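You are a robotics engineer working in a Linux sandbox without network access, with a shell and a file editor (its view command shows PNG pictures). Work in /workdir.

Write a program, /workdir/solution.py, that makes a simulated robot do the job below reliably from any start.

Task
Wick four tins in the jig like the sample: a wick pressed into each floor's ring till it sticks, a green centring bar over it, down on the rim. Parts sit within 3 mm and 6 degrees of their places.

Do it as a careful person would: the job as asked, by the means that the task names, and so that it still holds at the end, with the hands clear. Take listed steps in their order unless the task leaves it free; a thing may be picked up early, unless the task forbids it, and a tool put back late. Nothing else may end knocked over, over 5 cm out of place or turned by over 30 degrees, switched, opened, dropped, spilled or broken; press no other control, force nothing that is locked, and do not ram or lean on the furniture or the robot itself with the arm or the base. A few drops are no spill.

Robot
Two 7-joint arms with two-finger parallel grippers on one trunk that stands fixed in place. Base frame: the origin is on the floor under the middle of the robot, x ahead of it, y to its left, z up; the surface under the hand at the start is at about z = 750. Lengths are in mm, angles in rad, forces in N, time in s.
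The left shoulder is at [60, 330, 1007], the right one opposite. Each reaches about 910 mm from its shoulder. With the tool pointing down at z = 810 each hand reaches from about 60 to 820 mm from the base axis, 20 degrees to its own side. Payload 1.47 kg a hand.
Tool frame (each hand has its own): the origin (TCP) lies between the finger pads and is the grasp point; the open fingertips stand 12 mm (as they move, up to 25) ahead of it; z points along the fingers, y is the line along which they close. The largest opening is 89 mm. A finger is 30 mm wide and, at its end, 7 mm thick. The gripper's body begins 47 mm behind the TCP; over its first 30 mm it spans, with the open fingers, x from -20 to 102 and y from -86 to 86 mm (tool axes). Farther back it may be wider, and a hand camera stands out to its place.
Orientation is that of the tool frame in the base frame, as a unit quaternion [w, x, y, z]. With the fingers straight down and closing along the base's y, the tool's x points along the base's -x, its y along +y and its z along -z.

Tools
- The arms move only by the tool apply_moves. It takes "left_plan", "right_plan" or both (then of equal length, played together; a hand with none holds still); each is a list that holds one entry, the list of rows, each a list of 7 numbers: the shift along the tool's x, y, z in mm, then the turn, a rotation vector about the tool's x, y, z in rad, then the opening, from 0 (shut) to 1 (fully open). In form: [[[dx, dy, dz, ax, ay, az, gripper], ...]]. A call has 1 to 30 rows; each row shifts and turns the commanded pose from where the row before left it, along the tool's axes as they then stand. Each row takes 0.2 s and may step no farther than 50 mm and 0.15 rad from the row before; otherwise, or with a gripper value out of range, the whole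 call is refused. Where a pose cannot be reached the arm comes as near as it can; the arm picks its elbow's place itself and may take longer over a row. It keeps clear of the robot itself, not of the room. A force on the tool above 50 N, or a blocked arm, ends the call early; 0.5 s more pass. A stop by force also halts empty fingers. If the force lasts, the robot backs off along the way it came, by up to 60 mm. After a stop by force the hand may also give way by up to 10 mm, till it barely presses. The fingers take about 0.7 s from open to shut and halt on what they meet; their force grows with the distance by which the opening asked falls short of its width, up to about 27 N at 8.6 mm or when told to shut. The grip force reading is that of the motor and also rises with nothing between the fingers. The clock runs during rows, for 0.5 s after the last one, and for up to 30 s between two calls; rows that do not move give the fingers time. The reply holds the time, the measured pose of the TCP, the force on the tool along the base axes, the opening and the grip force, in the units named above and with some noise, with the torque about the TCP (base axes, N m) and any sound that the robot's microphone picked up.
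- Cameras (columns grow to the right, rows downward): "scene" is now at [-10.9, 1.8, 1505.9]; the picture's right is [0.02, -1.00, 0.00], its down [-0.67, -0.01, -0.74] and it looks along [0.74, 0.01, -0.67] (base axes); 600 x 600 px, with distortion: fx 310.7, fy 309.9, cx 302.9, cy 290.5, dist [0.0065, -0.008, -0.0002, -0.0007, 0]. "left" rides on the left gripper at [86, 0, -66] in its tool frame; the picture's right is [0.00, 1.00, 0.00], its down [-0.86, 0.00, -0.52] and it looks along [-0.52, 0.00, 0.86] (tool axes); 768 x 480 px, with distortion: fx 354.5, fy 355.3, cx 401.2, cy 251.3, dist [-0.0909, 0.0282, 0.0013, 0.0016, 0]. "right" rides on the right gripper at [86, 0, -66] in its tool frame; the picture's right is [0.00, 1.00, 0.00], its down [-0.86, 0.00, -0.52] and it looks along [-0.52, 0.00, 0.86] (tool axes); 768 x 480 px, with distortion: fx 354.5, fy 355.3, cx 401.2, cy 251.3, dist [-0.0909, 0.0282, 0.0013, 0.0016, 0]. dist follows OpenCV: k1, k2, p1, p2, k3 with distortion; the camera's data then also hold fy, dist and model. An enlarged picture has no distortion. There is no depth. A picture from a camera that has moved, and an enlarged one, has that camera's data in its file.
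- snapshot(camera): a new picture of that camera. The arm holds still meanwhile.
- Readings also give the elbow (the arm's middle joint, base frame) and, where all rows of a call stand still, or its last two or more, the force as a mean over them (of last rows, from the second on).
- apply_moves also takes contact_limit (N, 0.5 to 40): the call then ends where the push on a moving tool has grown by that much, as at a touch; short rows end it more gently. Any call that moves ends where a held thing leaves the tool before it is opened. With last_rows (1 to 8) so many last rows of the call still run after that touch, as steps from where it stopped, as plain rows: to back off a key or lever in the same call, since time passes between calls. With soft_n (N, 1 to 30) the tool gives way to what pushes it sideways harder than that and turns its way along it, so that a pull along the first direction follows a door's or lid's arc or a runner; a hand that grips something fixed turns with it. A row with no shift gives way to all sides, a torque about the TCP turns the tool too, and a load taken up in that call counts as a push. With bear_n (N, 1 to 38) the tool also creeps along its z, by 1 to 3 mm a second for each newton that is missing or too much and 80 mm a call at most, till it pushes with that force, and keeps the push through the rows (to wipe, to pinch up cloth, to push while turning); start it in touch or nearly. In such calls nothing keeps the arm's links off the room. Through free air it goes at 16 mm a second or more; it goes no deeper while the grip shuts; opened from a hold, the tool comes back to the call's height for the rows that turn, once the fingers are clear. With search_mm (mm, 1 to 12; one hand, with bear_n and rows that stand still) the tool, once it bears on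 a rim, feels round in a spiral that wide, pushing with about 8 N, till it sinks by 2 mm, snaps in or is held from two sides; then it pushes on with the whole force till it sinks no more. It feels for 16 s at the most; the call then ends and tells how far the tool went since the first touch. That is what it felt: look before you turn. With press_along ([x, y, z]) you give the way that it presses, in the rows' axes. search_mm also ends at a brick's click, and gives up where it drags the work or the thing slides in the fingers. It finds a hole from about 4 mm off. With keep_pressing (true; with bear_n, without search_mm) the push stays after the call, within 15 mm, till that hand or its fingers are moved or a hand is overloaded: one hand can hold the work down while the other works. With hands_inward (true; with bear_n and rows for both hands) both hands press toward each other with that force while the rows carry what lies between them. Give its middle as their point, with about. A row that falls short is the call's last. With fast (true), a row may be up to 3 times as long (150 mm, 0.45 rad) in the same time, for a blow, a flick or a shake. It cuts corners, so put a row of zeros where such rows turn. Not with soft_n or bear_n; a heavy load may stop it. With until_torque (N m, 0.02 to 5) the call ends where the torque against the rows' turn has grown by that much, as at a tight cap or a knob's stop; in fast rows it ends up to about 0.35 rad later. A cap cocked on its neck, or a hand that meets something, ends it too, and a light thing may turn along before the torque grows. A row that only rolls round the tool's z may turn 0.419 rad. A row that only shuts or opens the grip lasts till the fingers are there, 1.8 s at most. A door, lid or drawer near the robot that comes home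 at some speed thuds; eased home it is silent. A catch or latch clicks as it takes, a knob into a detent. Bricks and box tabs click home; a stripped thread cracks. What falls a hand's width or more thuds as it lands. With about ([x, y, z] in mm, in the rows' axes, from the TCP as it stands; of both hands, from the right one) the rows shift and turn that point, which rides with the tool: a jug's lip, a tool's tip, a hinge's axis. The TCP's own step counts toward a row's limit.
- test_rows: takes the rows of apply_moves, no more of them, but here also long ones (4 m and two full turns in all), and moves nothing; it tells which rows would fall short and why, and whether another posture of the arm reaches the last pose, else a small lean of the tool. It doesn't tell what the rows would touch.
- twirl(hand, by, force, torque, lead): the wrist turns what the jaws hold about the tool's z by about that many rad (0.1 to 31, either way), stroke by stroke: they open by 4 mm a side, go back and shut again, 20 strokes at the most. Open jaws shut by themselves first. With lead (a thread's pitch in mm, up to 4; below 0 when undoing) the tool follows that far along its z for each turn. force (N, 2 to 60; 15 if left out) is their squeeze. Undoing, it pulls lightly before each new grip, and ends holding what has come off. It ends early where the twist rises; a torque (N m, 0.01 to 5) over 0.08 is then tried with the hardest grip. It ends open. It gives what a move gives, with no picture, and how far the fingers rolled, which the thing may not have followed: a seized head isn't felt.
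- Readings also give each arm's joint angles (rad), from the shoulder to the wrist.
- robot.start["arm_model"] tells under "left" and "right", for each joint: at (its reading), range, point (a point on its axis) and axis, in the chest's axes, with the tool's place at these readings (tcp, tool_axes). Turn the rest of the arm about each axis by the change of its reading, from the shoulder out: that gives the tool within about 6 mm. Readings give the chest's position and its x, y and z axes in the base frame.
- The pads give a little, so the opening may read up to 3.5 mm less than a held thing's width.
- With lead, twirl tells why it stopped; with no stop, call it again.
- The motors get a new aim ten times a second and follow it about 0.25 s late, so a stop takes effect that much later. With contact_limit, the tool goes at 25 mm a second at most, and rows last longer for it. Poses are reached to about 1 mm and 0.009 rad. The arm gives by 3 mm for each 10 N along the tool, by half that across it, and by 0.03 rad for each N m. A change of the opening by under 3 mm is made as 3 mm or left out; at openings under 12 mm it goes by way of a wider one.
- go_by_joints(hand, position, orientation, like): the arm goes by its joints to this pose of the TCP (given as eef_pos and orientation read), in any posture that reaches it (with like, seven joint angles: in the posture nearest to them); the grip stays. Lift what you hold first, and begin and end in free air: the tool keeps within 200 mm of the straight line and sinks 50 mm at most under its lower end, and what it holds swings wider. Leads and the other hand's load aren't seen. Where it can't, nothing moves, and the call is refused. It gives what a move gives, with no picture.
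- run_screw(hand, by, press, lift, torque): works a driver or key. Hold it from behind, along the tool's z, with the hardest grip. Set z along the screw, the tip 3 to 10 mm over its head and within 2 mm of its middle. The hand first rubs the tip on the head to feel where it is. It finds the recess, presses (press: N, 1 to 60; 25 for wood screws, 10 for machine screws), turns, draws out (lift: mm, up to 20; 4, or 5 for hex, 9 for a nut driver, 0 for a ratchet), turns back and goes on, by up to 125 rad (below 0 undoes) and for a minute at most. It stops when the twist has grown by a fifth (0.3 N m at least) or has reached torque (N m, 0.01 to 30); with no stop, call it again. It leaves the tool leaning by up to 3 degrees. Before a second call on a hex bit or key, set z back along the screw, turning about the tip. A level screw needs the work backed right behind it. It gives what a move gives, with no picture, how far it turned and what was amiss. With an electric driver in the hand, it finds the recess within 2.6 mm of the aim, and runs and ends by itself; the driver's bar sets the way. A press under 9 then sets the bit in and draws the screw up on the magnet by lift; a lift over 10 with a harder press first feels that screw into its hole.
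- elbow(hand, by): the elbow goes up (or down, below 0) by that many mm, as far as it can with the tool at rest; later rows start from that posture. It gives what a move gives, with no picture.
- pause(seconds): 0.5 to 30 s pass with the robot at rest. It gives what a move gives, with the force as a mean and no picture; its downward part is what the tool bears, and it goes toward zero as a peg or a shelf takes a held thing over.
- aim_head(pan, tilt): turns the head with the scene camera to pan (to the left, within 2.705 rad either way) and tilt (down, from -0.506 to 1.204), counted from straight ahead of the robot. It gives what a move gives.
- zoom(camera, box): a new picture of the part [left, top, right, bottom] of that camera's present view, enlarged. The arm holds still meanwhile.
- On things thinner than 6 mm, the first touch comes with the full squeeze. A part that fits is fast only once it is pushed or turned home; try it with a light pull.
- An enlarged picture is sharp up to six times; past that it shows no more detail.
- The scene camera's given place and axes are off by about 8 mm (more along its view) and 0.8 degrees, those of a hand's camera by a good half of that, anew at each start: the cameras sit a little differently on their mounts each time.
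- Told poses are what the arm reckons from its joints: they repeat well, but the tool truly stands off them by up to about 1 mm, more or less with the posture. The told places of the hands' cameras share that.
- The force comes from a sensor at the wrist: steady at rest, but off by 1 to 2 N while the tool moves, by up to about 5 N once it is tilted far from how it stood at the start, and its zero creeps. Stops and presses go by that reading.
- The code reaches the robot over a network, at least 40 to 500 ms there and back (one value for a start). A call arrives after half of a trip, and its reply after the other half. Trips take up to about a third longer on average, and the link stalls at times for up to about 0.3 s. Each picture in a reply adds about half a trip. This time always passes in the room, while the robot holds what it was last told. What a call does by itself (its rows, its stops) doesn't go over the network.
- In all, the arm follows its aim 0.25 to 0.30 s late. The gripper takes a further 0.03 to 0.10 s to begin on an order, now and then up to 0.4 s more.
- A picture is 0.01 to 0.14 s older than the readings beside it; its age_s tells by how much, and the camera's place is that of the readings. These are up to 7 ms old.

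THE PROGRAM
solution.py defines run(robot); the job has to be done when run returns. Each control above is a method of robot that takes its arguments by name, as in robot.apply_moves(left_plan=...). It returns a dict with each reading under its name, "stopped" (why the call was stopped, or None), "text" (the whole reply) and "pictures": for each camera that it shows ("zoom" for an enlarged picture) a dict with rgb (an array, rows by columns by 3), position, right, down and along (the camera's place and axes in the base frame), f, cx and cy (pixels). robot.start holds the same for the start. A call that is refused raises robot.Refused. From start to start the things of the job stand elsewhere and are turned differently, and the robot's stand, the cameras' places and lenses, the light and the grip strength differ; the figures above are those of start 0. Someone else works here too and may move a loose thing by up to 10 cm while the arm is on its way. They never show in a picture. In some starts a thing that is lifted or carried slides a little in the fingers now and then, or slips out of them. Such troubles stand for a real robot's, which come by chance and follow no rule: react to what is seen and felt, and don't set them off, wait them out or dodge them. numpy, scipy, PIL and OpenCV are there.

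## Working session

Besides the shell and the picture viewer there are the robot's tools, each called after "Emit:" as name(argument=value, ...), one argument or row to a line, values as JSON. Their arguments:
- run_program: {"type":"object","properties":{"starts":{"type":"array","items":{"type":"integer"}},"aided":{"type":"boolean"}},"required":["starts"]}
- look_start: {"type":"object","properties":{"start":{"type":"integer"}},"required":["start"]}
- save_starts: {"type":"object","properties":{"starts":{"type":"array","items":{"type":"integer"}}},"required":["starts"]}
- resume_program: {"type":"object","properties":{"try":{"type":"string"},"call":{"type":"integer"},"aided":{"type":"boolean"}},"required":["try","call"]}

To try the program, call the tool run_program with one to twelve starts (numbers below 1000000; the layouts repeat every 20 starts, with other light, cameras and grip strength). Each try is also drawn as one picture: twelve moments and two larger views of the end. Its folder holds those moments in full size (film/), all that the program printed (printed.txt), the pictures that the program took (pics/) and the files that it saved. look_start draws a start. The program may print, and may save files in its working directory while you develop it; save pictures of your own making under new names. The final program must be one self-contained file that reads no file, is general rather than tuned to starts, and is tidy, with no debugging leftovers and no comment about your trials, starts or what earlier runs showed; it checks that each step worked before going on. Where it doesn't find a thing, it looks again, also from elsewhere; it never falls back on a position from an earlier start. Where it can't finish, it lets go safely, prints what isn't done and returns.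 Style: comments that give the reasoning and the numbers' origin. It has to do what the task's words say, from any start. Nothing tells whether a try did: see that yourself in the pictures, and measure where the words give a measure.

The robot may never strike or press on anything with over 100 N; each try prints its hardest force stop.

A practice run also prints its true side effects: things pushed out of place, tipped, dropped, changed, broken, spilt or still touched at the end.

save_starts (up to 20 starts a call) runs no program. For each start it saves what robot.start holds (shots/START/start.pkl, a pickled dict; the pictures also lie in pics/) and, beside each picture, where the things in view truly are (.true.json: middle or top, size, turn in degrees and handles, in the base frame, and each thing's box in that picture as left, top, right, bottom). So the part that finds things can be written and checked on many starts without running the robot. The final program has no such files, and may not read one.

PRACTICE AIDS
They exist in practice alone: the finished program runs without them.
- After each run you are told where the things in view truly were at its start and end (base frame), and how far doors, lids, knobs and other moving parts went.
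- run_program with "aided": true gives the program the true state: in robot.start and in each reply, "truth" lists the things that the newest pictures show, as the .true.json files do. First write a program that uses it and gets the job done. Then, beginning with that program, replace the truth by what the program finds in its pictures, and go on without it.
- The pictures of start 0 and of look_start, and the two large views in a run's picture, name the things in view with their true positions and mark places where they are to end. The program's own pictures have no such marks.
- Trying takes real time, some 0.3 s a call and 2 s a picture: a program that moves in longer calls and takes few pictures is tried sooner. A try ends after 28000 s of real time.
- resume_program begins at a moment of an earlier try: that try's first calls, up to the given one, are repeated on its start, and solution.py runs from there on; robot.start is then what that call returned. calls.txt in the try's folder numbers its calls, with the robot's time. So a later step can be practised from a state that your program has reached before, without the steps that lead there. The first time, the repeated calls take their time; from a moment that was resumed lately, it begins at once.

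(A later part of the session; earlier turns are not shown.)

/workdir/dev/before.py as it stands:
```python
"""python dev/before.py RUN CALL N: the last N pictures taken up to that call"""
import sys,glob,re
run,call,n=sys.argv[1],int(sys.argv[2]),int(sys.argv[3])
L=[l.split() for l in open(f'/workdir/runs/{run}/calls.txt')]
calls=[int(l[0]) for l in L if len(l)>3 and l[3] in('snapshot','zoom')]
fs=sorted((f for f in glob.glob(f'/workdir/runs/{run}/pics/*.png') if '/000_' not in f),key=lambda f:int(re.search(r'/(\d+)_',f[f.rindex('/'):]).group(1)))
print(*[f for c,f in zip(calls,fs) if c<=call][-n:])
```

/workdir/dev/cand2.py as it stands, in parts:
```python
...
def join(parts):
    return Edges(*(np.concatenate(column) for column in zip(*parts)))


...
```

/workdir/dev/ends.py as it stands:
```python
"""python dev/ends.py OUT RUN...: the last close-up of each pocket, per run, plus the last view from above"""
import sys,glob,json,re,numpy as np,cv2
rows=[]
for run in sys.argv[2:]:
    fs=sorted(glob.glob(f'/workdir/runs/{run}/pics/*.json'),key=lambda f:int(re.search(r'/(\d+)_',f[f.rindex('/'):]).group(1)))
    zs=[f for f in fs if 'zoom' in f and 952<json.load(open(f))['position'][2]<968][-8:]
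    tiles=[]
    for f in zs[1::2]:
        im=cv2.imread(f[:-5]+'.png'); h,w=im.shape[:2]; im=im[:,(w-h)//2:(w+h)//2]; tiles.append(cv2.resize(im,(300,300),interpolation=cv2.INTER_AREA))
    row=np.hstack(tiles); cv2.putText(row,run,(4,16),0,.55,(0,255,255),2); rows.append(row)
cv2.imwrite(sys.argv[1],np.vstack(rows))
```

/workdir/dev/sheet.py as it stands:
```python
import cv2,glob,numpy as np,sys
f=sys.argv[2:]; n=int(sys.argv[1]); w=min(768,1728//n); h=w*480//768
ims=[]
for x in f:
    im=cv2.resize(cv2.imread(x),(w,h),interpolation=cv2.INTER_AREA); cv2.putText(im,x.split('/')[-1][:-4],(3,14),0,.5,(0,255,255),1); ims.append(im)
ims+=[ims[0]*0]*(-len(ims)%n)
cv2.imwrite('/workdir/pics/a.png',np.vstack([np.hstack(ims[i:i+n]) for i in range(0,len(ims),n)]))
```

Emit:
run_program(
  starts=[2016,2117,2218,2309,2410,2511,2613,2714,2820,2901,3005,3119],
)

```text
start 2016: the program ran to its end; ended at 789 s after 669 calls; force stops 0; side effects: none; picture: runs/079_start2016/film.png
truly, at the start (base frame, mm): wicking jig middle [565.0, 240.0, 761.0], turned -90.0 degrees; candle tin middle [470.0, 455.0, 771.0], turned -90.0 degrees; tabbed wick middle [583.0, 36.0, 796.0], turned -87.0 degrees; centring bar middle [410.0, 195.0, 758.0], turned 119.0 degrees; candle tin middle [449.0, 590.0, 771.0], turned -111.0 degrees; tabbed wick middle [585.0, -2.0, 796.0], turned -87.0 degrees; centring bar middle [397.0, 61.0, 758.0], turned -87.0 degrees; candle tin middle [567.0, 401.0, 771.0], turned 133.0 degrees; tabbed wick middle [587.0, -40.0, 796.0], turned -87.0 degrees; centring bar middle [479.0, -53.0, 758.0], turned -38.0 degrees; candle tin middle [416.0, 320.0, 771.0], turned 144.0 degrees; tabbed wick middle [589.0, -78.0, 796.0],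 turned -87.0 degrees; centring bar middle [500.0, 32.0, 758.0], turned -15.0 degrees; wick plate middle [583.0, -21.0, 754.0], turned -87.0 degrees; sample board middle [744.0, 317.0, 793.0], turned -98.0 degrees
truly, at the end (base frame, mm): wicking jig middle [564.0, 239.0, 761.0], turned -90.0 degrees; candle tin middle [516.0, 287.0, 783.0], turned -103.0 degrees; centring bar middle [613.0, 286.0, 806.0], turned 90.0 degrees; candle tin middle [612.0, 286.0, 783.0], turned -144.0 degrees; centring bar middle [517.0, 287.0, 806.0], turned -90.0 degrees; candle tin middle [611.0, 191.0, 783.0], turned 115.0 degrees; tabbed wick middle [611.0, 191.0, 803.0], turned -132.0 degrees; centring bar middle [517.0, 192.0, 806.0], turned -92.0 degrees; candle tin middle [517.0, 192.0, 783.0], turned 133.0 degrees; tabbed wick middle [517.0, 192.0, 803.0], turned -76.0 degrees; centring bar middle [611.0, 191.0, 806.0], turned 91.0 degrees; wick plate middle [583.0, -21.0, 754.0], turned -87.0 degrees; metal sheet middle [779.0, -38.0, 751.0], turned -93.0 degrees; candle jar middle [839.0, 49.0, 798.0], turned -20.0 degrees; scent strip middle [931.0, -198.0, 750.0], turned 21.0 degrees; scent strip middle [924.0, -238.0, 750.0], turned 8.0 degrees
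All four tins are wicked.

start 2117: the program ran to its end; ended at 887 s after 686 calls; force stops 0; side effects: none; picture: runs/079_start2117/film.png
truly, at the start (base frame, mm): wicking jig middle [565.0, 201.0, 761.0], turned 0.0 degrees; candle tin middle [597.0, 489.0, 771.0], turned -163.0 degrees; tabbed wick middle [555.0, 37.0, 796.0], turned -83.0 degrees; centring bar middle [413.0, 142.0, 758.0], turned -25.0 degrees; candle tin middle [427.0, 355.0, 771.0], turned 177.0 degrees; tabbed wick middle [560.0, -1.0, 796.0], turned -83.0 degrees; centring bar middle [419.0, 250.0, 758.0], turned 49.0 degrees; candle tin middle [527.0, 361.0, 771.0], turned -18.0 degrees; tabbed wick middle [564.0, -39.0, 796.0], turned -83.0 degrees; centring bar middle [446.0, 5.0, 758.0], turned 158.0 degrees; candle tin middle [502.0, 617.0, 771.0], turned 174.0 degrees; tabbed wick middle [569.0, -76.0, 796.0], turned -83.0 degrees; centring bar middle [442.0, -87.0, 758.0], turned 62.0 degrees; wick plate middle [559.0, -20.0, 754.0], turned -83.0 degrees; metal sheet middle [779.0, -38.0, 751.0], turned -93.0 degrees
truly, at the end (base frame, mm): wicking jig middle [565.0, 201.0, 761.0], turned 0.0 degrees; candle tin middle [613.0, 249.0, 783.0], turned 169.0 degrees; tabbed wick middle [612.0, 248.0, 803.0], turned -140.0 degrees; centring bar middle [518.0, 248.0, 806.0], turned -90.0 degrees; candle tin middle [517.0, 153.0, 783.0], turned 158.0 degrees; centring bar middle [612.0, 248.0, 806.0], turned 90.0 degrees; candle tin middle [612.0, 153.0, 783.0], turned -38.0 degrees; tabbed wick middle [612.0, 152.0, 803.0], turned -140.0 degrees; centring bar middle [612.0, 153.0, 806.0], turned 90.0 degrees; candle tin middle [518.0, 249.0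, 783.0], turned 125.0 degrees; tabbed wick middle [518.0, 152.0, 803.0], turned -63.0 degrees; centring bar middle [518.0, 153.0, 806.0], turned 90.0 degrees; wick plate middle [557.0, -19.0, 754.0], turned -83.0 degrees; metal sheet middle [779.0, -38.0, 751.0], turned -93.0 degrees; candle jar middle [839.0, 49.0, 798.0], turned -20.0 degrees; scent strip middle [931.0, -198.0, 750.0], turned 21.0 degrees
Looking again: the tin is not between the fingers.
All four tins are wicked.

start 2218: the program ran to its end; ended at 695 s after 637 calls; force stops 0; side effects: none; picture: runs/079_start2218/film.png
truly, at the start (base frame, mm): wicking jig middle [615.0, 190.0, 761.0], turned -90.0 degrees; candle tin middle [640.0, 528.0, 771.0], turned 144.0 degrees; tabbed wick middle [630.0, 17.0, 796.0], turned -86.0 degrees; centring bar middle [478.0, 67.0, 758.0], turned 87.0 degrees; candle tin middle [535.0, 477.0, 771.0], turned -157.0 degrees; tabbed wick middle [633.0, -21.0, 796.0], turned -86.0 degrees; centring bar middle [467.0, 307.0, 758.0], turned -43.0 degrees; candle tin middle [441.0, 408.0, 771.0], turned 11.0 degrees; tabbed wick middle [636.0, -58.0, 796.0], turned -86.0 degrees; centring bar middle [545.0, -75.0, 758.0], turned 175.0 degrees; candle tin middle [611.0, 364.0, 771.0], turned 82.0 degrees; tabbed wick middle [639.0, -96.0, 796.0], turned -86.0 degrees; centring bar middle [532.0, -148.0, 758.0], turned -86.0 degrees; wick plate middle [632.0, -40.0, 754.0], turned -86.0 degrees
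truly, at the end (base frame, mm): wicking jig middle [615.0, 190.0, 761.0], turned -90.0 degrees; candle tin middle [663.0, 238.0, 783.0], turned 129.0 degrees; centring bar middle [569.0, 238.0, 806.0], turned 90.0 degrees; candle tin middle [567.0, 237.0, 783.0], turned 173.0 degrees; centring bar middle [663.0, 238.0, 806.0], turned -91.0 degrees; candle tin middle [662.0, 142.0, 783.0], turned -19.0 degrees; tabbed wick middle [662.0, 142.0, 803.0], turned -144.0 degrees; centring bar middle [663.0, 142.0, 806.0], turned -91.0 degrees; candle tin middle [567.0, 142.0, 783.0], turned 61.0 degrees; tabbed wick middle [568.0, 142.0, 803.0], turned -69.0 degrees; centring bar middle [568.0, 142.0, 806.0], turned -92.0 degrees; wick plate middle [633.0, -39.0, 754.0], turned -86.0 degrees; metal sheet middle [829.0, -88.0, 751.0], turned -93.0 degrees; candle jar middle [889.0, -1.0, 798.0], turned -20.0 degrees; scent strip middle [974.0, -288.0, 750.0], turned 8.0 degrees
truly, parts that move: spray button slides from 0 (shut) to 4 (open) mm: -0 at the start, -0 to -0 on the way, -0 at the end
All four tins are wicked.

start 2309: the program ran to its end; ended at 773 s after 668 calls; force stops 0; side effects: none; picture: runs/079_start2309/film.png
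truly, at the start (base frame, mm): wicking jig middle [569.0, 148.0, 761.0], turned 171.0 degrees; candle tin middle [566.0, 308.0, 771.0], turned -92.0 degrees; tabbed wick middle [675.0, -19.0, 796.0], turned -88.0 degrees; centring bar middle [570.0, -31.0, 758.0], turned 105.0 degrees; candle tin middle [545.0, 412.0, 771.0], turned -118.0 degrees; tabbed wick middle [676.0, -57.0, 796.0], turned -88.0 degrees; centring bar middle [596.0, -129.0, 758.0], turned 127.0 degrees; candle tin middle [673.0, 344.0, 771.0], turned 138.0 degrees; tabbed wick middle [677.0, -95.0, 796.0], turned -88.0 degrees; centring bar middle [526.0, -155.0, 758.0], turned -68.0 degrees; candle tin middle [647.0, 483.0, 771.0], turned 18.0 degrees; tabbed wick middle [678.0, -133.0, 796.0], turned -88.0 degrees; centring bar middle [660.0, -196.0, 758.0], turned -172.0 degrees; wick plate middle [673.0, -76.0, 754.0], turned -88.0 degrees; sample board middle [799.0, 222.0, 793.0], turned -91.0 degrees
truly, at the end (base frame, mm): wicking jig middle [568.0, 148.0, 761.0], turned 171.0 degrees; candle tin middle [514.0, 108.0, 783.0], turned -110.0 degrees; centring bar middle [623.0, 187.0, 806.0], turned 82.0 degrees; candle tin middle [607.0, 93.0, 783.0], turned -157.0 degrees; centring bar middle [530.0, 203.0, 806.0], turned 81.0 degrees; candle tin middle [528.0, 203.0, 783.0], turned 158.0 degrees; tabbed wick middle [607.0, 93.0, 803.0], turned -67.0 degrees; centring bar middle [607.0, 94.0, 806.0], turned -99.0 degrees; candle tin middle [622.0, 187.0, 783.0], turned -6.0 degrees; tabbed wick middle [515.0, 108.0, 803.0], turned -52.0 degrees; centring bar middle [513.0, 109.0, 806.0], turned 81.0 degrees; wick plate middle [673.0, -74.0, 754.0], turned -88.0 degrees; metal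 sheet middle [879.0, -138.0, 751.0], turned -93.0 degrees; candle jar middle [939.0, -51.0, 798.0], turned -20.0 degrees
truly, parts that move: spray button slides from 0 (shut) to 4 (open) mm: -0 at the start, -0 to -0 on the way, -0 at the end
Looking again: the tin is not seen in the fingers.
All four tins are wicked.

start 2410: the program ran to its end; ended at 921 s after 660 calls; force stops 0; side effects: none; picture: runs/079_start2410/film.png
truly, at the start (base frame, mm): wicking jig middle [663.0, 172.0, 761.0], turned -90.0 degrees; candle tin middle [509.0, 311.0, 771.0], turned 92.0 degrees; tabbed wick middle [690.0, -58.0, 796.0], turned -87.0 degrees; centring bar middle [590.0, -11.0, 758.0], turned -54.0 degrees; candle tin middle [637.0, 472.0, 771.0], turned 149.0 degrees; tabbed wick middle [692.0, -96.0, 796.0], turned -87.0 degrees; centring bar middle [531.0, -88.0, 758.0], turned 17.0 degrees; candle tin middle [510.0, 30.0, 771.0], turned 172.0 degrees; tabbed wick middle [693.0, -134.0, 796.0], turned -87.0 degrees; centring bar middle [537.0, -211.0, 758.0], turned 176.0 degrees; candle tin middle [500.0, 187.0, 771.0], turned -25.0 degrees; tabbed wick middle [695.0, -172.0, 796.0], turned -87.0 degrees; centring bar middle [686.0, -259.0, 758.0], turned 16.0 degrees; wick plate middle [690.0, -116.0, 754.0], turned -87.0 degrees
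truly, at the end (base frame, mm): wicking jig middle [663.0, 172.0, 761.0], turned -90.0 degrees; candle tin middle [710.0, 125.0, 783.0], turned 82.0 degrees; centring bar middle [710.0, 219.0, 806.0], turned -90.0 degrees; candle tin middle [710.0, 219.0, 783.0], turned 120.0 degrees; centring bar middle [615.0, 219.0, 806.0], turned 90.0 degrees; candle tin middle [615.0, 219.0, 783.0], turned -166.0 degrees; tabbed wick middle [709.0, 124.0, 803.0], turned -41.0 degrees; centring bar middle [710.0, 125.0, 806.0], turned -90.0 degrees; candle tin middle [615.0, 124.0, 783.0], turned -25.0 degrees; tabbed wick middle [615.0, 125.0, 803.0], turned -37.0 degrees; centring bar middle [615.0, 125.0, 806.0], turned 91.0 degrees; wick plate middle [690.0, -115.0, 754.0], turned -87.0 degrees; metal sheet middle [879.0, -188.0, 751.0], turned -93.0 degrees; candle jar middle [939.0, -101.0, 798.0], turned -20.0 degrees; sample board middle [870.0, 143.0, 793.0], turned -90.0 degrees; scent strip middle [983.0, 1.0, 783.0], turned -120.0 degrees
All four tins are wicked.

start 2511: the program ran to its end; ended at 684 s after 637 calls; force stops 0; side effects: none; picture: runs/079_start2511/film.png
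truly, at the start (base frame, mm): wicking jig middle [574.0, 200.0, 761.0], turned -80.0 degrees; candle tin middle [569.0, 369.0, 771.0], turned -102.0 degrees; tabbed wick middle [579.0, -17.0, 796.0], turned -88.0 degrees; centring bar middle [403.0, 246.0, 758.0], turned -110.0 degrees; candle tin middle [441.0, 545.0, 771.0], turned -75.0 degrees; tabbed wick middle [580.0, -55.0, 796.0], turned -88.0 degrees; centring bar middle [430.0, 25.0, 758.0], turned -116.0 degrees; candle tin middle [406.0, 367.0, 771.0], turned -136.0 degrees; tabbed wick middle [582.0, -93.0, 796.0], turned -88.0 degrees; centring bar middle [482.0, -47.0, 758.0], turned 4.0 degrees; candle tin middle [512.0, 454.0, 771.0], turned -83.0 degrees; tabbed wick middle [583.0, -131.0, 796.0], turned -88.0 degrees; centring bar middle [432.0, -154.0, 758.0], turned 146.0 degrees; wick plate middle [578.0, -74.0, 754.0], turned -88.0 degrees; metal sheet middle [779.0, -88.0, 751.0], turned -93.0 degrees
truly, at the end (base frame, mm): wicking jig middle [574.0, 200.0, 761.0], turned -80.0 degrees; candle tin middle [628.0, 162.0, 783.0], turned -125.0 degrees; centring bar middle [611.0, 255.0, 806.0], turned -80.0 degrees; candle tin middle [611.0, 255.0, 783.0], turned -115.0 degrees; centring bar middle [519.0, 238.0, 806.0], turned -80.0 degrees; candle tin middle [535.0, 144.0, 783.0], turned -160.0 degrees; tabbed wick middle [629.0, 162.0, 803.0], turned -138.0 degrees; centring bar middle [629.0, 162.0, 806.0], turned 101.0 degrees; candle tin middle [519.0, 238.0, 783.0], turned -101.0 degrees; tabbed wick middle [535.0, 144.0, 803.0], turned -62.0 degrees; centring bar middle [534.0, 144.0, 806.0], turned 100.0 degrees; wick plate middle [578.0, -72.0, 754.0], turned -88.0 degrees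; metal sheet middle [779.0, -88.0, 751.0], turned -93.0 degrees; candle jar middle [839.0, -1.0, 798.0], turned -20.0 degrees; scent strip middle [931.0, -248.0, 750.0], turned 21.0 degrees; scent strip middle [924.0, -288.0, 750.0], turned 8.0 degrees
All four tins are wicked.

start 2613: the program ran to its end; ended at 700 s after 614 calls; force stops 0; side effects: none; picture: runs/079_start2613/film.png
truly, at the start (base frame, mm): wicking jig middle [465.0, 40.0, 761.0], turned -90.0 degrees; candle tin middle [381.0, 339.0, 771.0], turned 8.0 degrees; tabbed wick middle [491.0, -129.0, 796.0], turned -93.0 degrees; centring bar middle [316.0, -242.0, 758.0], turned 95.0 degrees; candle tin middle [462.0, 289.0, 771.0], turned -88.0 degrees; tabbed wick middle [489.0, -167.0, 796.0], turned -93.0 degrees; centring bar middle [375.0, -145.0, 758.0], turned 15.0 degrees; candle tin middle [366.0, 220.0, 771.0], turned -79.0 degrees; tabbed wick middle [486.0, -205.0, 796.0], turned -93.0 degrees; centring bar middle [319.0, -6.0, 758.0], turned 35.0 degrees; candle tin middle [314.0, 105.0, 771.0], turned 91.0 degrees; tabbed wick middle [484.0, -242.0, 796.0], turned -93.0 degrees; centring bar middle [387.0, -244.0, 758.0], turned 178.0 degrees; wick plate middle [484.0, -185.0, 754.0], turned -93.0 degrees; sample board middle [648.0, 49.0, 793.0], turned -93.0 degrees; spray button middle [775.0, 106.0, 854.0], slid to -0.0 (shut 0.0, open 4.0)
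truly, at the end (base frame, mm): wicking jig middle [465.0, 40.0, 761.0], turned -90.0 degrees; candle tin middle [512.0, 87.0, 783.0], turned -27.0 degrees; centring bar middle [417.0, -7.0, 806.0], turned 91.0 degrees; candle tin middle [417.0, 87.0, 783.0], turned -91.0 degrees; centring bar middle [417.0, 87.0, 806.0], turned 91.0 degrees; candle tin middle [512.0, -8.0, 783.0], turned -92.0 degrees; tabbed wick middle [512.0, -8.0, 803.0], turned -155.0 degrees; candle tin middle [417.0, -8.0, 783.0], turned 92.0 degrees; tabbed wick middle [417.0, -8.0, 803.0], turned -79.0 degrees; centring bar middle [512.0, -7.0, 806.0], turned -89.0 degrees; wick plate middle [484.0, -185.0, 754.0], turned -93.0 degrees; metal sheet middle [679.0, -238.0, 751.0], turned -93.0 degrees; candle jar middle [739.0, -151.0, 798.0], turned -20.0 degrees; sample board middle [648.0, 49.0, 793.0], turned -93.0 degrees
truly, parts that move: spray button slides from 0 (shut) to 4 (open) mm: -0 at the start, -0 to -0 on the way, -0 at the end
All four tins are wicked.

start 2714: the program ran to its end; ended at 1108 s after 823 calls; force stops 0; side effects: none; picture: runs/079_start2714/film.png
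truly, at the start (base frame, mm): wicking jig middle [515.0, 140.0, 761.0], turned -90.0 degrees; candle tin middle [539.0, 349.0, 771.0], turned 141.0 degrees; tabbed wick middle [488.0, 1.0, 796.0], turned -76.0 degrees; centring bar middle [335.0, 20.0, 758.0], turned 40.0 degrees; candle tin middle [362.0, 157.0, 771.0], turned 0.0 degrees; tabbed wick middle [498.0, -36.0, 796.0], turned -76.0 degrees; centring bar middle [382.0, -44.0, 758.0], turned -11.0 degrees; candle tin middle [496.0, 503.0, 771.0], turned -163.0 degrees; tabbed wick middle [507.0, -73.0, 796.0], turned -76.0 degrees; centring bar middle [400.0, -117.0, 758.0], turned 3.0 degrees; candle tin middle [393.0, 307.0, 771.0], turned -145.0 degrees; tabbed wick middle [516.0, -110.0, 796.0], turned -76.0 degrees; centring bar middle [520.0, -184.0, 758.0], turned -28.0 degrees; wick plate middle [499.0, -55.0, 754.0], turned -76.0 degrees; metal sheet middle [729.0, -138.0, 751.0], turned -93.0 degrees
truly, at the end (base frame, mm): wicking jig middle [513.0, 139.0, 761.0], turned -89.0 degrees; candle tin middle [465.0, 186.0, 783.0], turned 122.0 degrees; tabbed wick middle [560.0, 187.0, 803.0], turned -131.0 degrees; centring bar middle [560.0, 188.0, 806.0], turned 90.0 degrees; candle tin middle [466.0, 91.0, 783.0], turned 17.0 degrees; tabbed wick middle [465.0, 187.0, 803.0], turned -131.0 degrees; centring bar middle [465.0, 187.0, 806.0], turned 90.0 degrees; candle tin middle [560.0, 187.0, 783.0], turned 146.0 degrees; tabbed wick middle [562.0, 92.0, 803.0], turned -145.0 degrees; centring bar middle [562.0, 93.0, 806.0], turned 91.0 degrees; candle tin middle [561.0, 92.0, 783.0], turned -168.0 degrees; tabbed wick middle [466.0, 91.0, 803.0], turned -55.0 degrees; centring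 bar middle [466.0, 91.0, 806.0], turned 91.0 degrees; wick plate middle [499.0, -55.0, 754.0], turned -76.0 degrees; metal sheet middle [729.0, -138.0, 751.0], turned -93.0 degrees; candle jar middle [789.0, -51.0, 798.0], turned -20.0 degrees
truly, parts that move: spray button slides from 0 (shut) to 4 (open) mm: -0 at the start, -0 to -0 on the way, -0 at the end
Looking again: the tin is not between the fingers.
Looking again: the tin is not in its pocket.
All four tins are wicked.

start 2820: the program ran to its end; ended at 1147 s after 936 calls; force stops 0; side effects: none; picture: runs/079_start2820/film.png
truly, at the start (base frame, mm): wicking jig middle [640.0, 64.0, 761.0], turned 88.0 degrees; candle tin middle [636.0, 417.0, 771.0], turned 94.0 degrees; tabbed wick middle [645.0, -91.0, 796.0], turned -88.0 degrees; centring bar middle [461.0, -145.0, 758.0], turned 171.0 degrees; candle tin middle [478.0, 111.0, 771.0], turned 57.0 degrees; tabbed wick middle [647.0, -129.0, 796.0], turned -88.0 degrees; centring bar middle [472.0, -35.0, 758.0], turned -126.0 degrees; candle tin middle [517.0, 328.0, 771.0], turned 172.0 degrees; tabbed wick middle [648.0, -167.0, 796.0], turned -88.0 degrees; centring bar middle [564.0, -127.0, 758.0], turned 89.0 degrees; candle tin middle [504.0, 221.0, 771.0], turned -168.0 degrees; tabbed wick middle [649.0, -205.0, 796.0], turned -88.0 degrees; centring bar middle [565.0, -260.0, 758.0], turned 82.0 degrees; wick plate middle [644.0, -148.0, 754.0], turned -88.0 degrees
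truly, at the end (base frame, mm): wicking jig middle [638.0, 63.0, 761.0], turned 88.0 degrees; candle tin middle [687.0, 108.0, 783.0], turned 72.0 degrees; centring bar middle [684.0, 13.0, 806.0], turned -92.0 degrees; candle tin middle [588.0, 17.0, 783.0], turned 49.0 degrees; centring bar middle [687.0, 109.0, 806.0], turned -94.0 degrees; candle tin middle [592.0, 112.0, 783.0], turned 152.0 degrees; tabbed wick middle [684.0, 12.0, 803.0], turned -60.0 degrees; centring bar middle [593.0, 112.0, 806.0], turned 88.0 degrees; candle tin middle [684.0, 13.0, 783.0], turned -178.0 degrees; tabbed wick middle [589.0, 17.0, 803.0], turned -54.0 degrees; centring bar middle [589.0, 17.0, 806.0], turned 88.0 degrees; wick plate middle [644.0, -148.0, 754.0], turned -88.0 degrees; metal sheet middle [829.0, -189.0, 751.0], turned -93.0 degrees; candle jar middle [889.0, -101.0, 798.0], turned -20.0 degrees
Looking again: the tin is not in its pocket.
Looking again: the wick does not bear on the floor of its tin.
Looking again: the tin is not in its pocket.
All four tins are wicked.

start 2901: the program ran to its end; ended at 736 s after 625 calls; force stops 0; side effects: none; picture: runs/079_start2901/film.png
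truly, at the start (base frame, mm): wicking jig middle [465.0, 140.0, 761.0], turned -90.0 degrees; candle tin middle [409.0, 394.0, 771.0], turned -32.0 degrees; tabbed wick middle [499.0, -58.0, 796.0], turned -104.0 degrees; centring bar middle [389.0, -91.0, 758.0], turned 39.0 degrees; candle tin middle [306.0, 288.0, 771.0], turned 174.0 degrees; tabbed wick middle [490.0, -95.0, 796.0], turned -104.0 degrees; centring bar middle [302.0, 165.0, 758.0], turned -160.0 degrees; candle tin middle [468.0, 279.0, 771.0], turned -87.0 degrees; tabbed wick middle [481.0, -132.0, 796.0], turned -104.0 degrees; centring bar middle [289.0, -92.0, 758.0], turned 63.0 degrees; candle tin middle [454.0, 485.0, 771.0], turned 172.0 degrees; tabbed wick middle [472.0, -169.0, 796.0], turned -104.0 degrees; centring bar middle [336.0, 12.0, 758.0], turned -79.0 degrees; wick plate middle [482.0, -113.0, 754.0], turned -104.0 degrees; metal sheet middle [679.0, -138.0, 751.0], turned -93.0 degrees; candle jar middle [739.0, -51.0, 798.0], turned -20.0 degrees
truly, at the end (base frame, mm): wicking jig middle [465.0, 140.0, 761.0], turned -90.0 degrees; candle tin middle [417.0, 188.0, 783.0], turned -61.0 degrees; centring bar middle [512.0, 93.0, 806.0], turned 90.0 degrees; candle tin middle [417.0, 93.0, 783.0], turned 147.0 degrees; centring bar middle [512.0, 187.0, 806.0], turned -89.0 degrees; candle tin middle [512.0, 93.0, 783.0], turned -121.0 degrees; tabbed wick middle [512.0, 92.0, 803.0], turned -155.0 degrees; centring bar middle [416.0, 93.0, 806.0], turned 89.0 degrees; candle tin middle [512.0, 188.0, 783.0], turned 133.0 degrees; tabbed wick middle [416.0, 93.0, 803.0], turned -95.0 degrees; centring bar middle [418.0, 187.0, 806.0], turned -90.0 degrees; wick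 plate middle [482.0, -113.0, 754.0], turned -104.0 degrees; metal sheet middle [679.0, -138.0, 751.0], turned -93.0 degrees; candle jar middle [739.0, -51.0, 798.0], turned -20.0 degrees; scent strip middle [824.0, -338.0, 750.0], turned 8.0 degrees; sample board middle [661.0, 167.0, 793.0], turned -105.0 degrees
truly, parts that move: spray button slides from 0 (shut) to 4 (open) mm: -0 at the start, -0 to -0 on the way, -0 at the end
All four tins are wicked.

start 3005: the program ran to its end; ended at 700 s after 638 calls; force stops 0; side effects: none; picture: runs/079_start3005/film.png
truly, at the start (base frame, mm): wicking jig middle [549.0, 216.0, 761.0], turned -79.0 degrees; candle tin middle [608.0, 390.0, 771.0], turned 94.0 degrees; tabbed wick middle [630.0, 68.0, 796.0], turned -87.0 degrees; centring bar middle [539.0, 58.0, 758.0], turned 2.0 degrees; candle tin middle [616.0, 623.0, 771.0], turned 86.0 degrees; tabbed wick middle [632.0, 30.0, 796.0], turned -87.0 degrees; centring bar middle [449.0, 32.0, 758.0], turned 121.0 degrees; candle tin middle [583.0, 536.0, 771.0], turned -112.0 degrees; tabbed wick middle [634.0, -8.0, 796.0], turned -87.0 degrees; centring bar middle [517.0, -42.0, 758.0], turned 65.0 degrees; candle tin middle [479.0, 489.0, 771.0], turned 87.0 degrees; tabbed wick middle [637.0, -46.0, 796.0], turned -87.0 degrees; centring bar middle [449.0, -85.0, 758.0], turned -75.0 degrees; wick plate middle [630.0, 11.0, 754.0], turned -87.0 degrees; sample board middle [741.0, 342.0, 793.0], turned -71.0 degrees
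truly, at the end (base frame, mm): wicking jig middle [549.0, 216.0, 761.0], turned -79.0 degrees; candle tin middle [511.0, 160.0, 783.0], turned 78.0 degrees; centring bar middle [586.0, 271.0, 806.0], turned 101.0 degrees; candle tin middle [586.0, 272.0, 783.0], turned 58.0 degrees; centring bar middle [492.0, 252.0, 806.0], turned 101.0 degrees; candle tin middle [493.0, 253.0, 783.0], turned -141.0 degrees; tabbed wick middle [605.0, 178.0, 803.0], turned -132.0 degrees; centring bar middle [604.0, 178.0, 806.0], turned 101.0 degrees; candle tin middle [604.0, 178.0, 783.0], turned 46.0 degrees; tabbed wick middle [511.0, 160.0, 803.0], turned -74.0 degrees; centring bar middle [511.0, 161.0, 806.0], turned -80.0 degrees; wick plate middle [630.0, 11.0, 754.0], turned -87.0 degrees; metal sheet middle [829.0, -38.0, 751.0], turned -93.0 degrees; candle jar middle [889.0, 49.0, 798.0], turned -20.0 degrees
All four tins are wicked.

start 3119: the program ran to its end; ended at 737 s after 641 calls; force stops 0; side effects: none; picture: runs/079_start3119/film.png
truly, at the start (base frame, mm): wicking jig middle [515.0, 140.0, 761.0], turned -90.0 degrees; candle tin middle [331.0, 216.0, 771.0], turned -157.0 degrees; tabbed wick middle [523.0, -27.0, 796.0], turned -89.0 degrees; centring bar middle [369.0, 104.0, 758.0], turned 113.0 degrees; candle tin middle [489.0, 405.0, 771.0], turned -144.0 degrees; tabbed wick middle [524.0, -65.0, 796.0], turned -89.0 degrees; centring bar middle [365.0, -165.0, 758.0], turned 75.0 degrees; candle tin middle [482.0, 306.0, 771.0], turned -73.0 degrees; tabbed wick middle [524.0, -103.0, 796.0], turned -89.0 degrees; centring bar middle [427.0, -119.0, 758.0], turned 73.0 degrees; candle tin middle [393.0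, 401.0, 771.0], turned 89.0 degrees; tabbed wick middle [525.0, -141.0, 796.0], turned -89.0 degrees; centring bar middle [404.0, -32.0, 758.0], turned 156.0 degrees; wick plate middle [521.0, -84.0, 754.0], turned -89.0 degrees; metal sheet middle [729.0, -138.0, 751.0], turned -93.0 degrees; candle jar middle [789.0, -51.0, 798.0], turned -20.0 degrees
truly, at the end (base frame, mm): wicking jig middle [515.0, 140.0, 761.0], turned -90.0 degrees; candle tin middle [467.0, 92.0, 783.0], turned -162.0 degrees; tabbed wick middle [562.0, 186.0, 803.0], turned -132.0 degrees; centring bar middle [562.0, 187.0, 806.0], turned 91.0 degrees; candle tin middle [562.0, 187.0, 783.0], turned -172.0 degrees; centring bar middle [467.0, 92.0, 806.0], turned 90.0 degrees; candle tin middle [563.0, 92.0, 783.0], turned -96.0 degrees; tabbed wick middle [563.0, 92.0, 803.0], turned -148.0 degrees; centring bar middle [563.0, 92.0, 806.0], turned 91.0 degrees; candle tin middle [467.0, 187.0, 783.0], turned 61.0 degrees; tabbed wick middle [467.0, 92.0, 803.0], turned -74.0 degrees; centring bar middle [467.0, 187.0, 806.0], turned -89.0 degrees; wick plate middle [520.0, -83.0, 754.0], turned -89.0 degrees; metal sheet middle [729.0, -138.0, 751.0], turned -93.0 degrees; candle jar middle [789.0, -51.0, 798.0], turned -20.0 degrees; scent strip middle [874.0, -338.0, 750.0], turned 8.0 degrees
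All four tins are wicked.
```

```bash
cd /workdir; python dev/ends.py /tmp/e1.png 079_start2016 079_start2117 079_start2218 079_start2309 079_start2410 079_start2511;  python dev/ends.py /tmp/e2.png 079_start2613 079_start2714 079_start2820 079_start2901 079_start3005 079_start3119
```

```text
(no output)
```

View /tmp/e1.png

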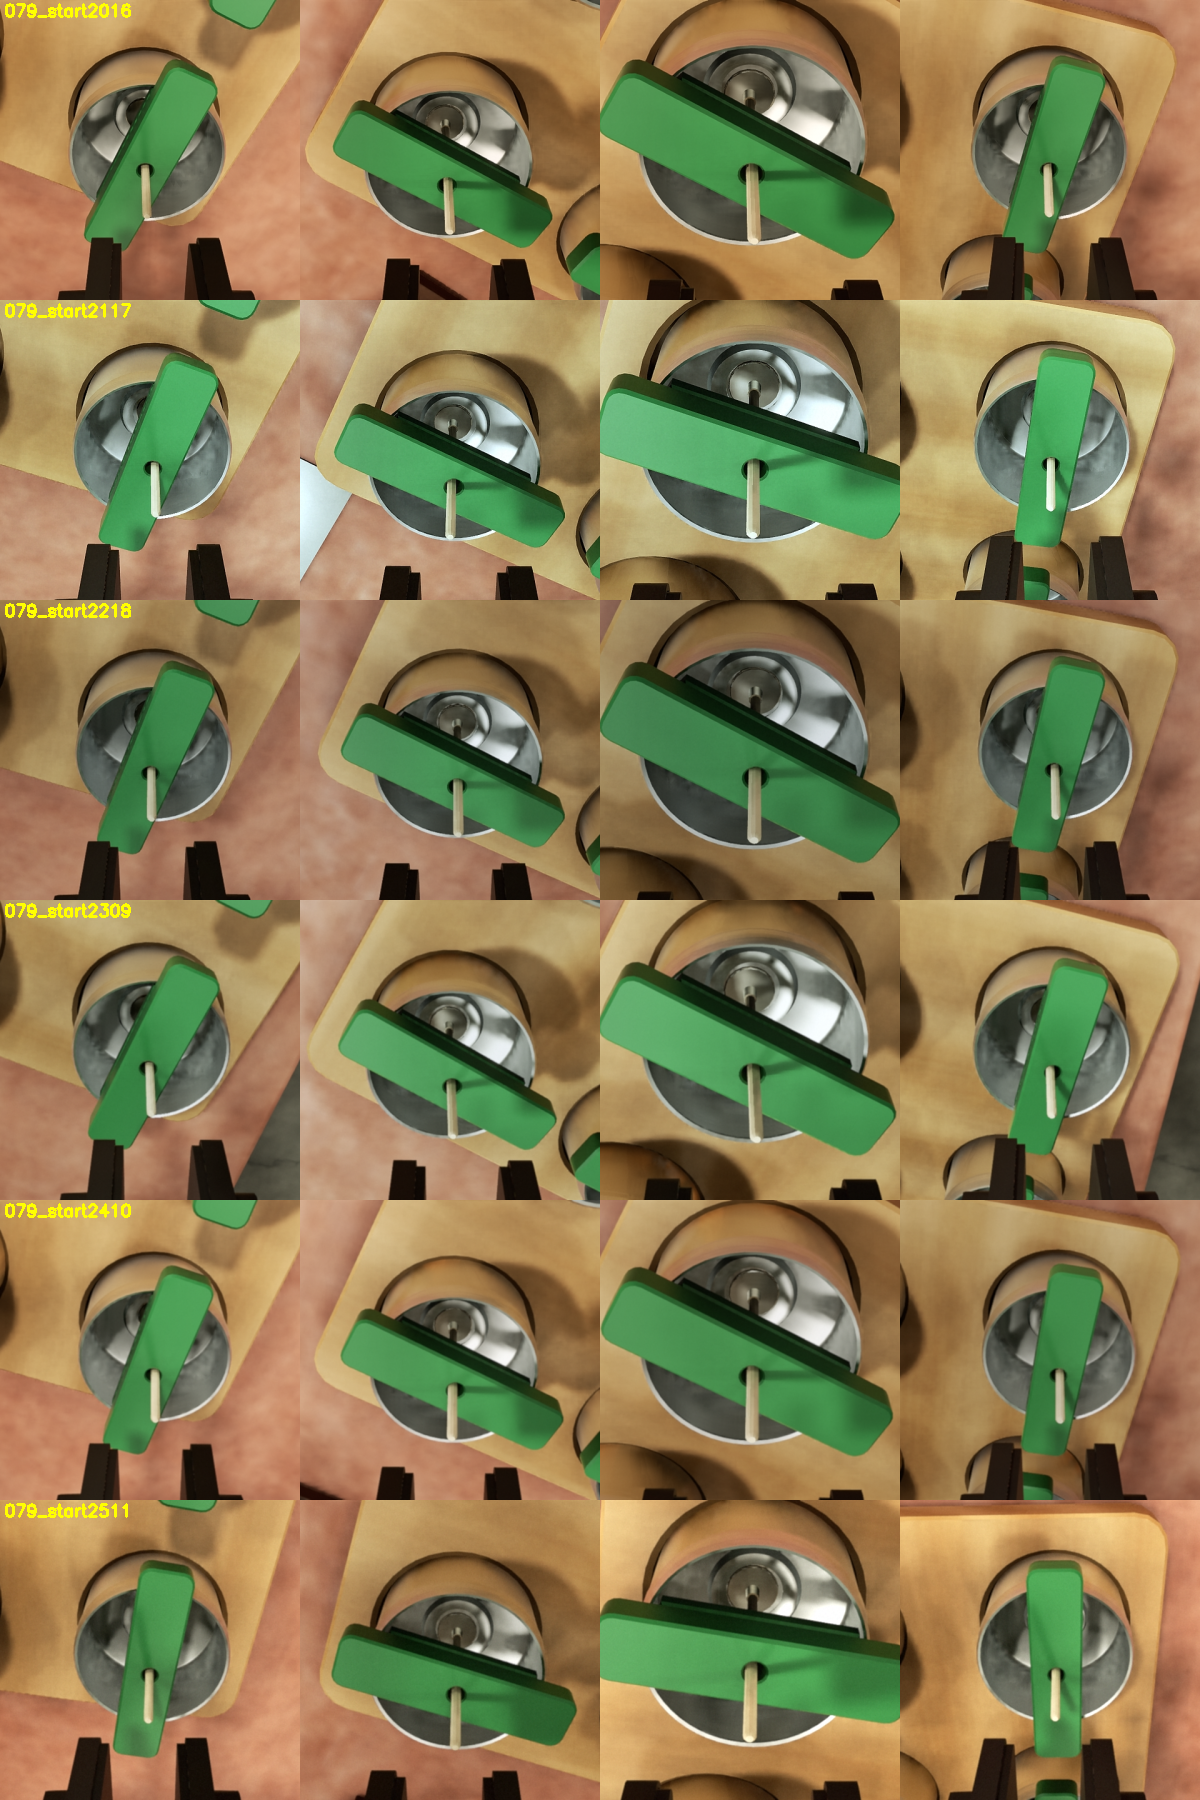

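View /tmp/e2.png

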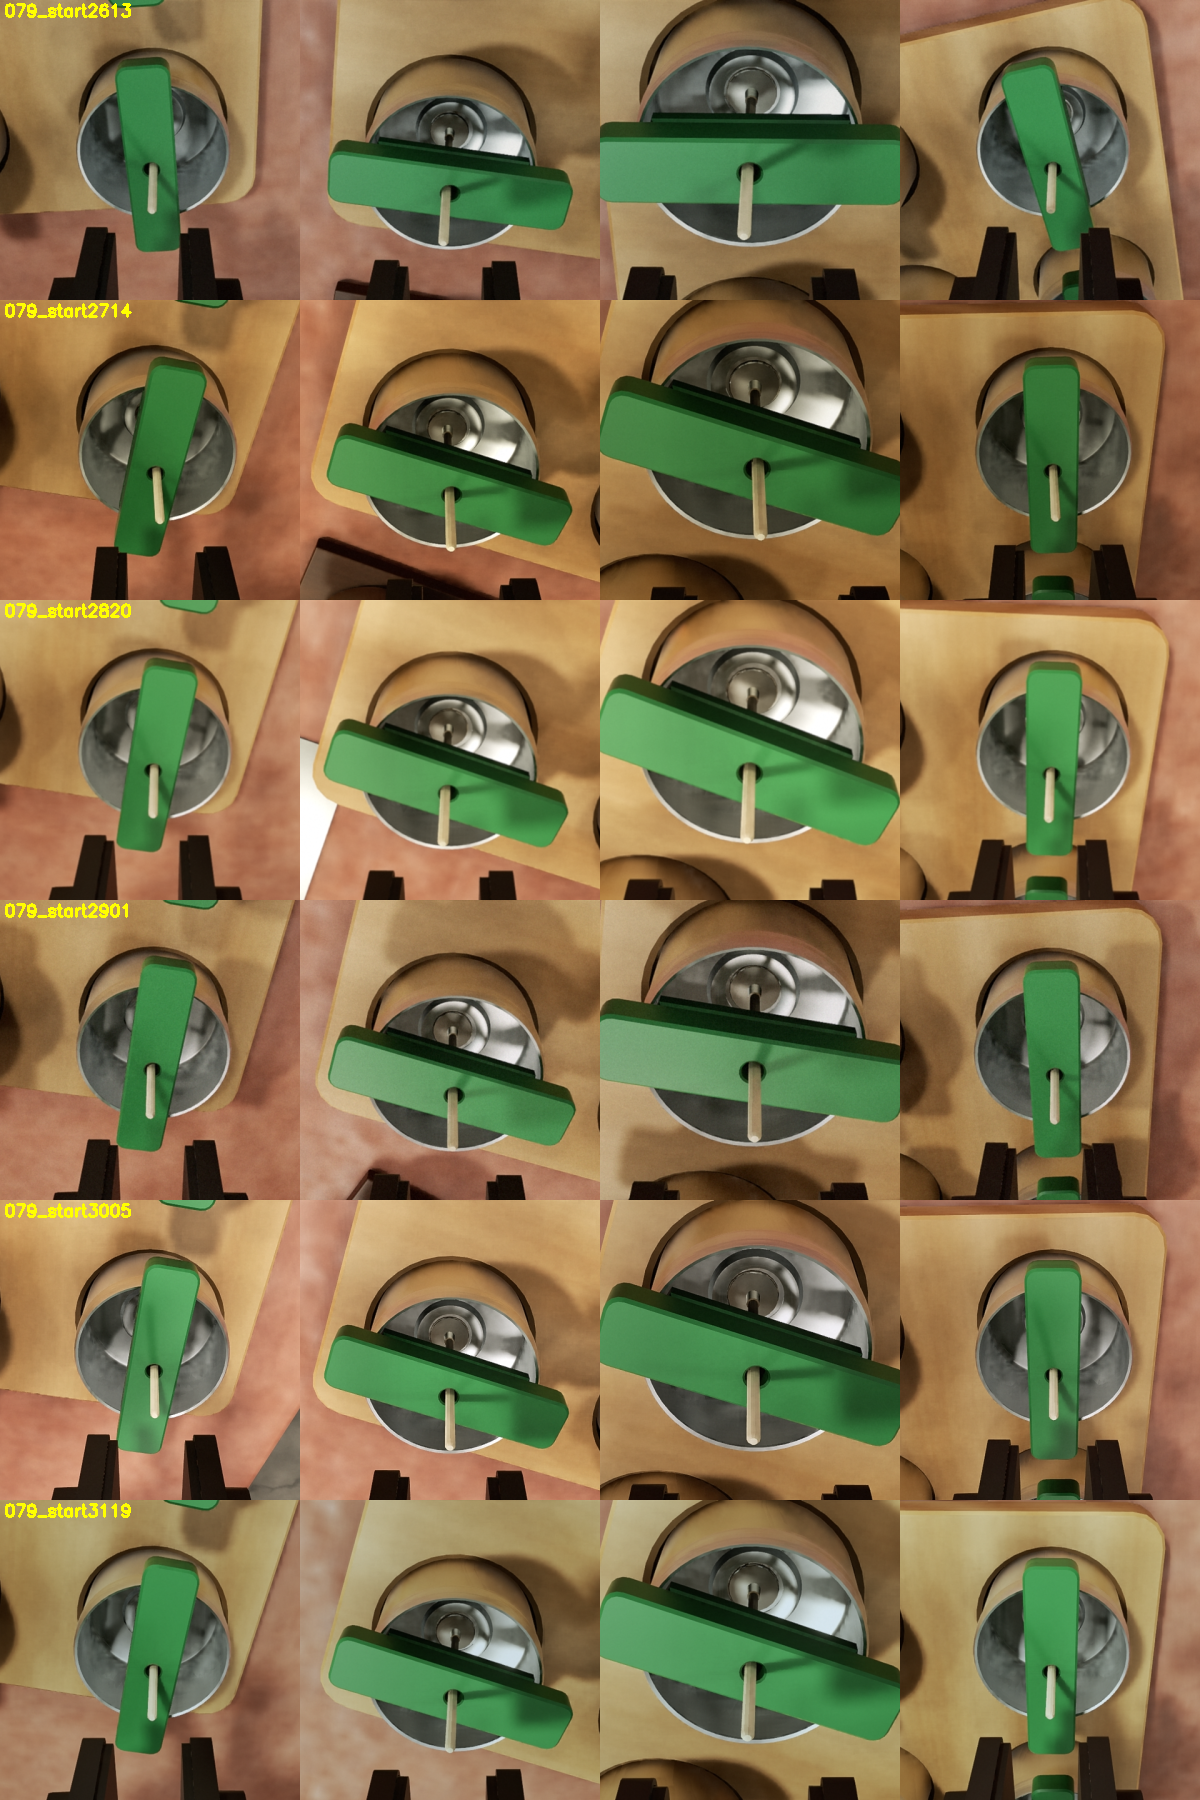

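View /workdir/runs/079_start2613/film.png

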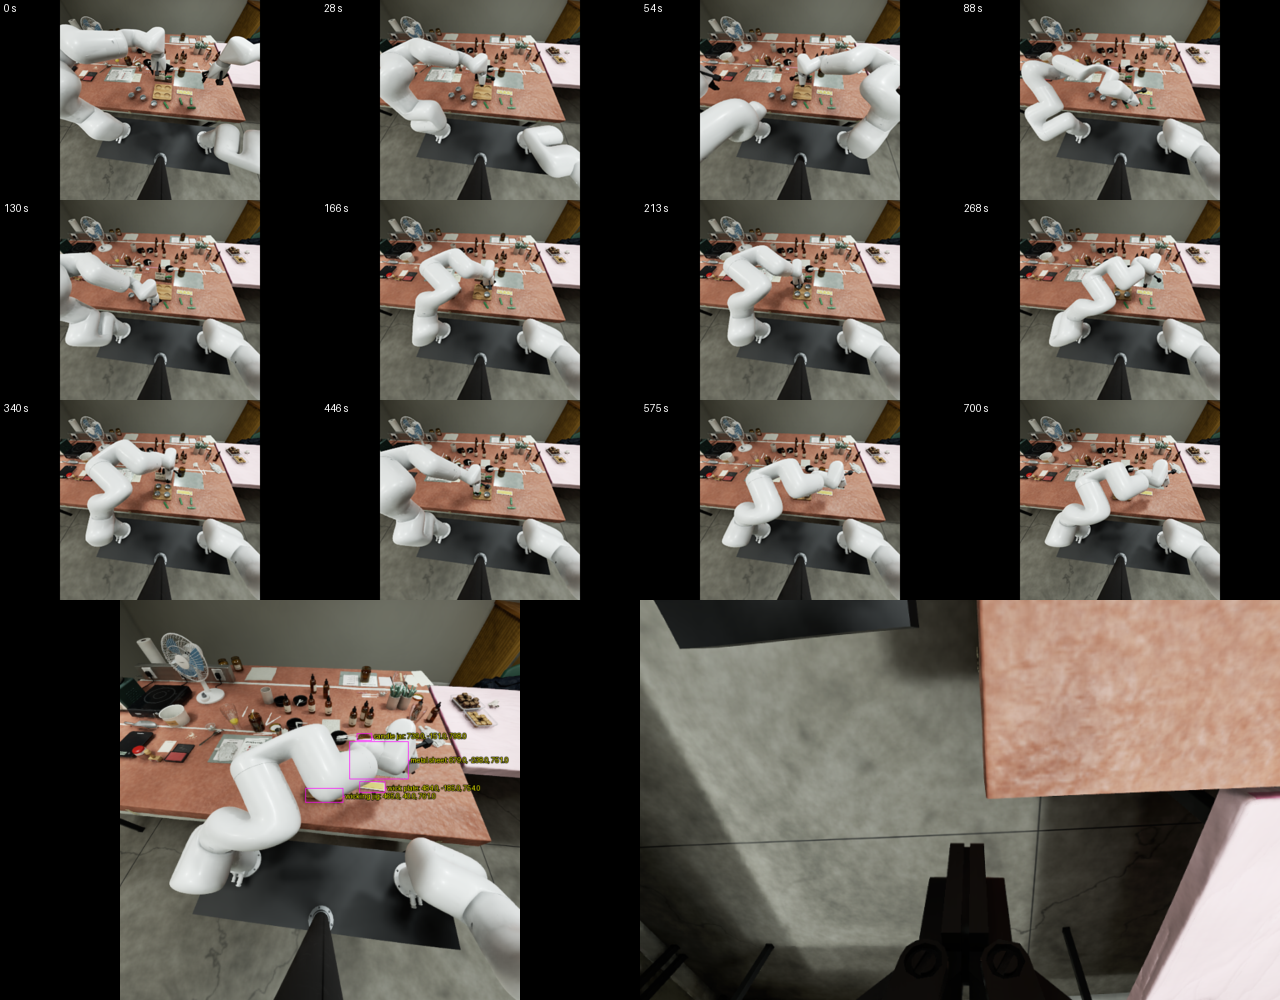

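```bash
cd /workdir; python - <<'E'
import re
for run in ['079_start2117','079_start2309','079_start2714','079_start2820']:
    L=[l.split() for l in open(f'runs/{run}/calls.txt')]
    s=''.join({'test_rows':'t','apply_moves':'m','snapshot':'S','zoom':'Z','go_by_joints':'J'}.get(l[3],'?') for l in L if len(l)>3)
    print(run,len(s))
    for m in re.finditer(r'([mtJ]+S){6,}',s): print('  scan at',m.start()+1,m.end(), s[max(0,m.start()-30):m.start()], '|', s[m.start():m.start()+16])
E
```

```text
079_start2117 686
  scan at 1 82  | tmtmStmStmStmStm
  scan at 144 207 mmZmtmtmZmZmmZmmZmmZmmZStmZmmZ | mtmStmStmStmStmS
  scan at 531 560 tmZtmZmmZmtmtmZmZmmmmmmmtmZtmZ | tmStmStmStmStmSt
  scan at 657 686 ZmmZZmZmZmZmmmmZZmZZmZmmtmZtmZ | tmStmStmStmStmSt
079_start2309 668
  scan at 1 82  | tmtmStmStmStmStm
  scan at 145 181 mmZmtmtmZmZmmZmmZStmZmmZmtmtmZ | ttmmmmmtmStmStmS
  scan at 517 548 ZmtmtmZmmZmmmmmmmmmmmmmmtmZtmZ | tmStmStmJmStmStm
  scan at 639 668 mtmZtmZtmZmmZZmmmmZZmZmmtmZtmZ | tmStmStmStmStmSt
079_start2714 823
  scan at 1 117  | tmtmStmStmStmStm
  scan at 126 197 StmStmStmtmmStmStmStmStmtmZmmZ | mmtmtmmmmtmStmSt
  scan at 206 236 StmStmStmtmmStmStmStmStmtmZmmZ | mtmStmStmStmStmS
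  scan at 326 363 mZmmZmmZmmZmmZStmZmmZmtmtmZmmZ | tmtmmmmmtmStmStm
  scan at 666 695 mZmmZmtmtmZmZmmmmmmmmmmmtmZtmZ | tmStmStmStmStmSt
  scan at 794 823 ZmmtmZtmZtmZmmZZmmZZmZmmtmZtmZ | tmStmStmStmStmSt
079_start2820 936
  scan at 1 82  | tmtmStmStmStmStm
  scan at 122 159 mtmtmZmmZmmZStmZmmZmtmtmZmZmmZ | tmtmmmmmtmStmStm
  scan at 275 317 mtmtmZmZmmmmmmmmmZZmmmZZmZmZmZ | mmmmmmmmmmmmmtmS
  scan at 585 616 ZmZmmmmmmmmmmZZmmZZmZmZmZmmmZZ | mtmmStmStmStmStm
  scan at 759 788 tmtmZmmmmmmmZmmmmmmmmmmmtmZtmZ | tmStmStmStmStmSt
  scan at 907 936 ZtmZtmZmmZZmmmmmmmZZmZmmtmZtmZ | tmStmStmStmStmSt
```

```bash
cd /workdir; python dev/sheet.py 4 $(python dev/before.py 079_start2117 143 2) $(python dev/before.py 079_start2309 144 2) $(python dev/before.py 079_start2714 125 2) $(python dev/before.py 079_start2714 205 2) $(python dev/before.py 079_start2714 325 2) $(python dev/before.py 079_start2820 121 2) $(python dev/before.py 079_start2820 274 2) $(python dev/before.py 079_start2820 584 2)
```

```text
(no output)
```

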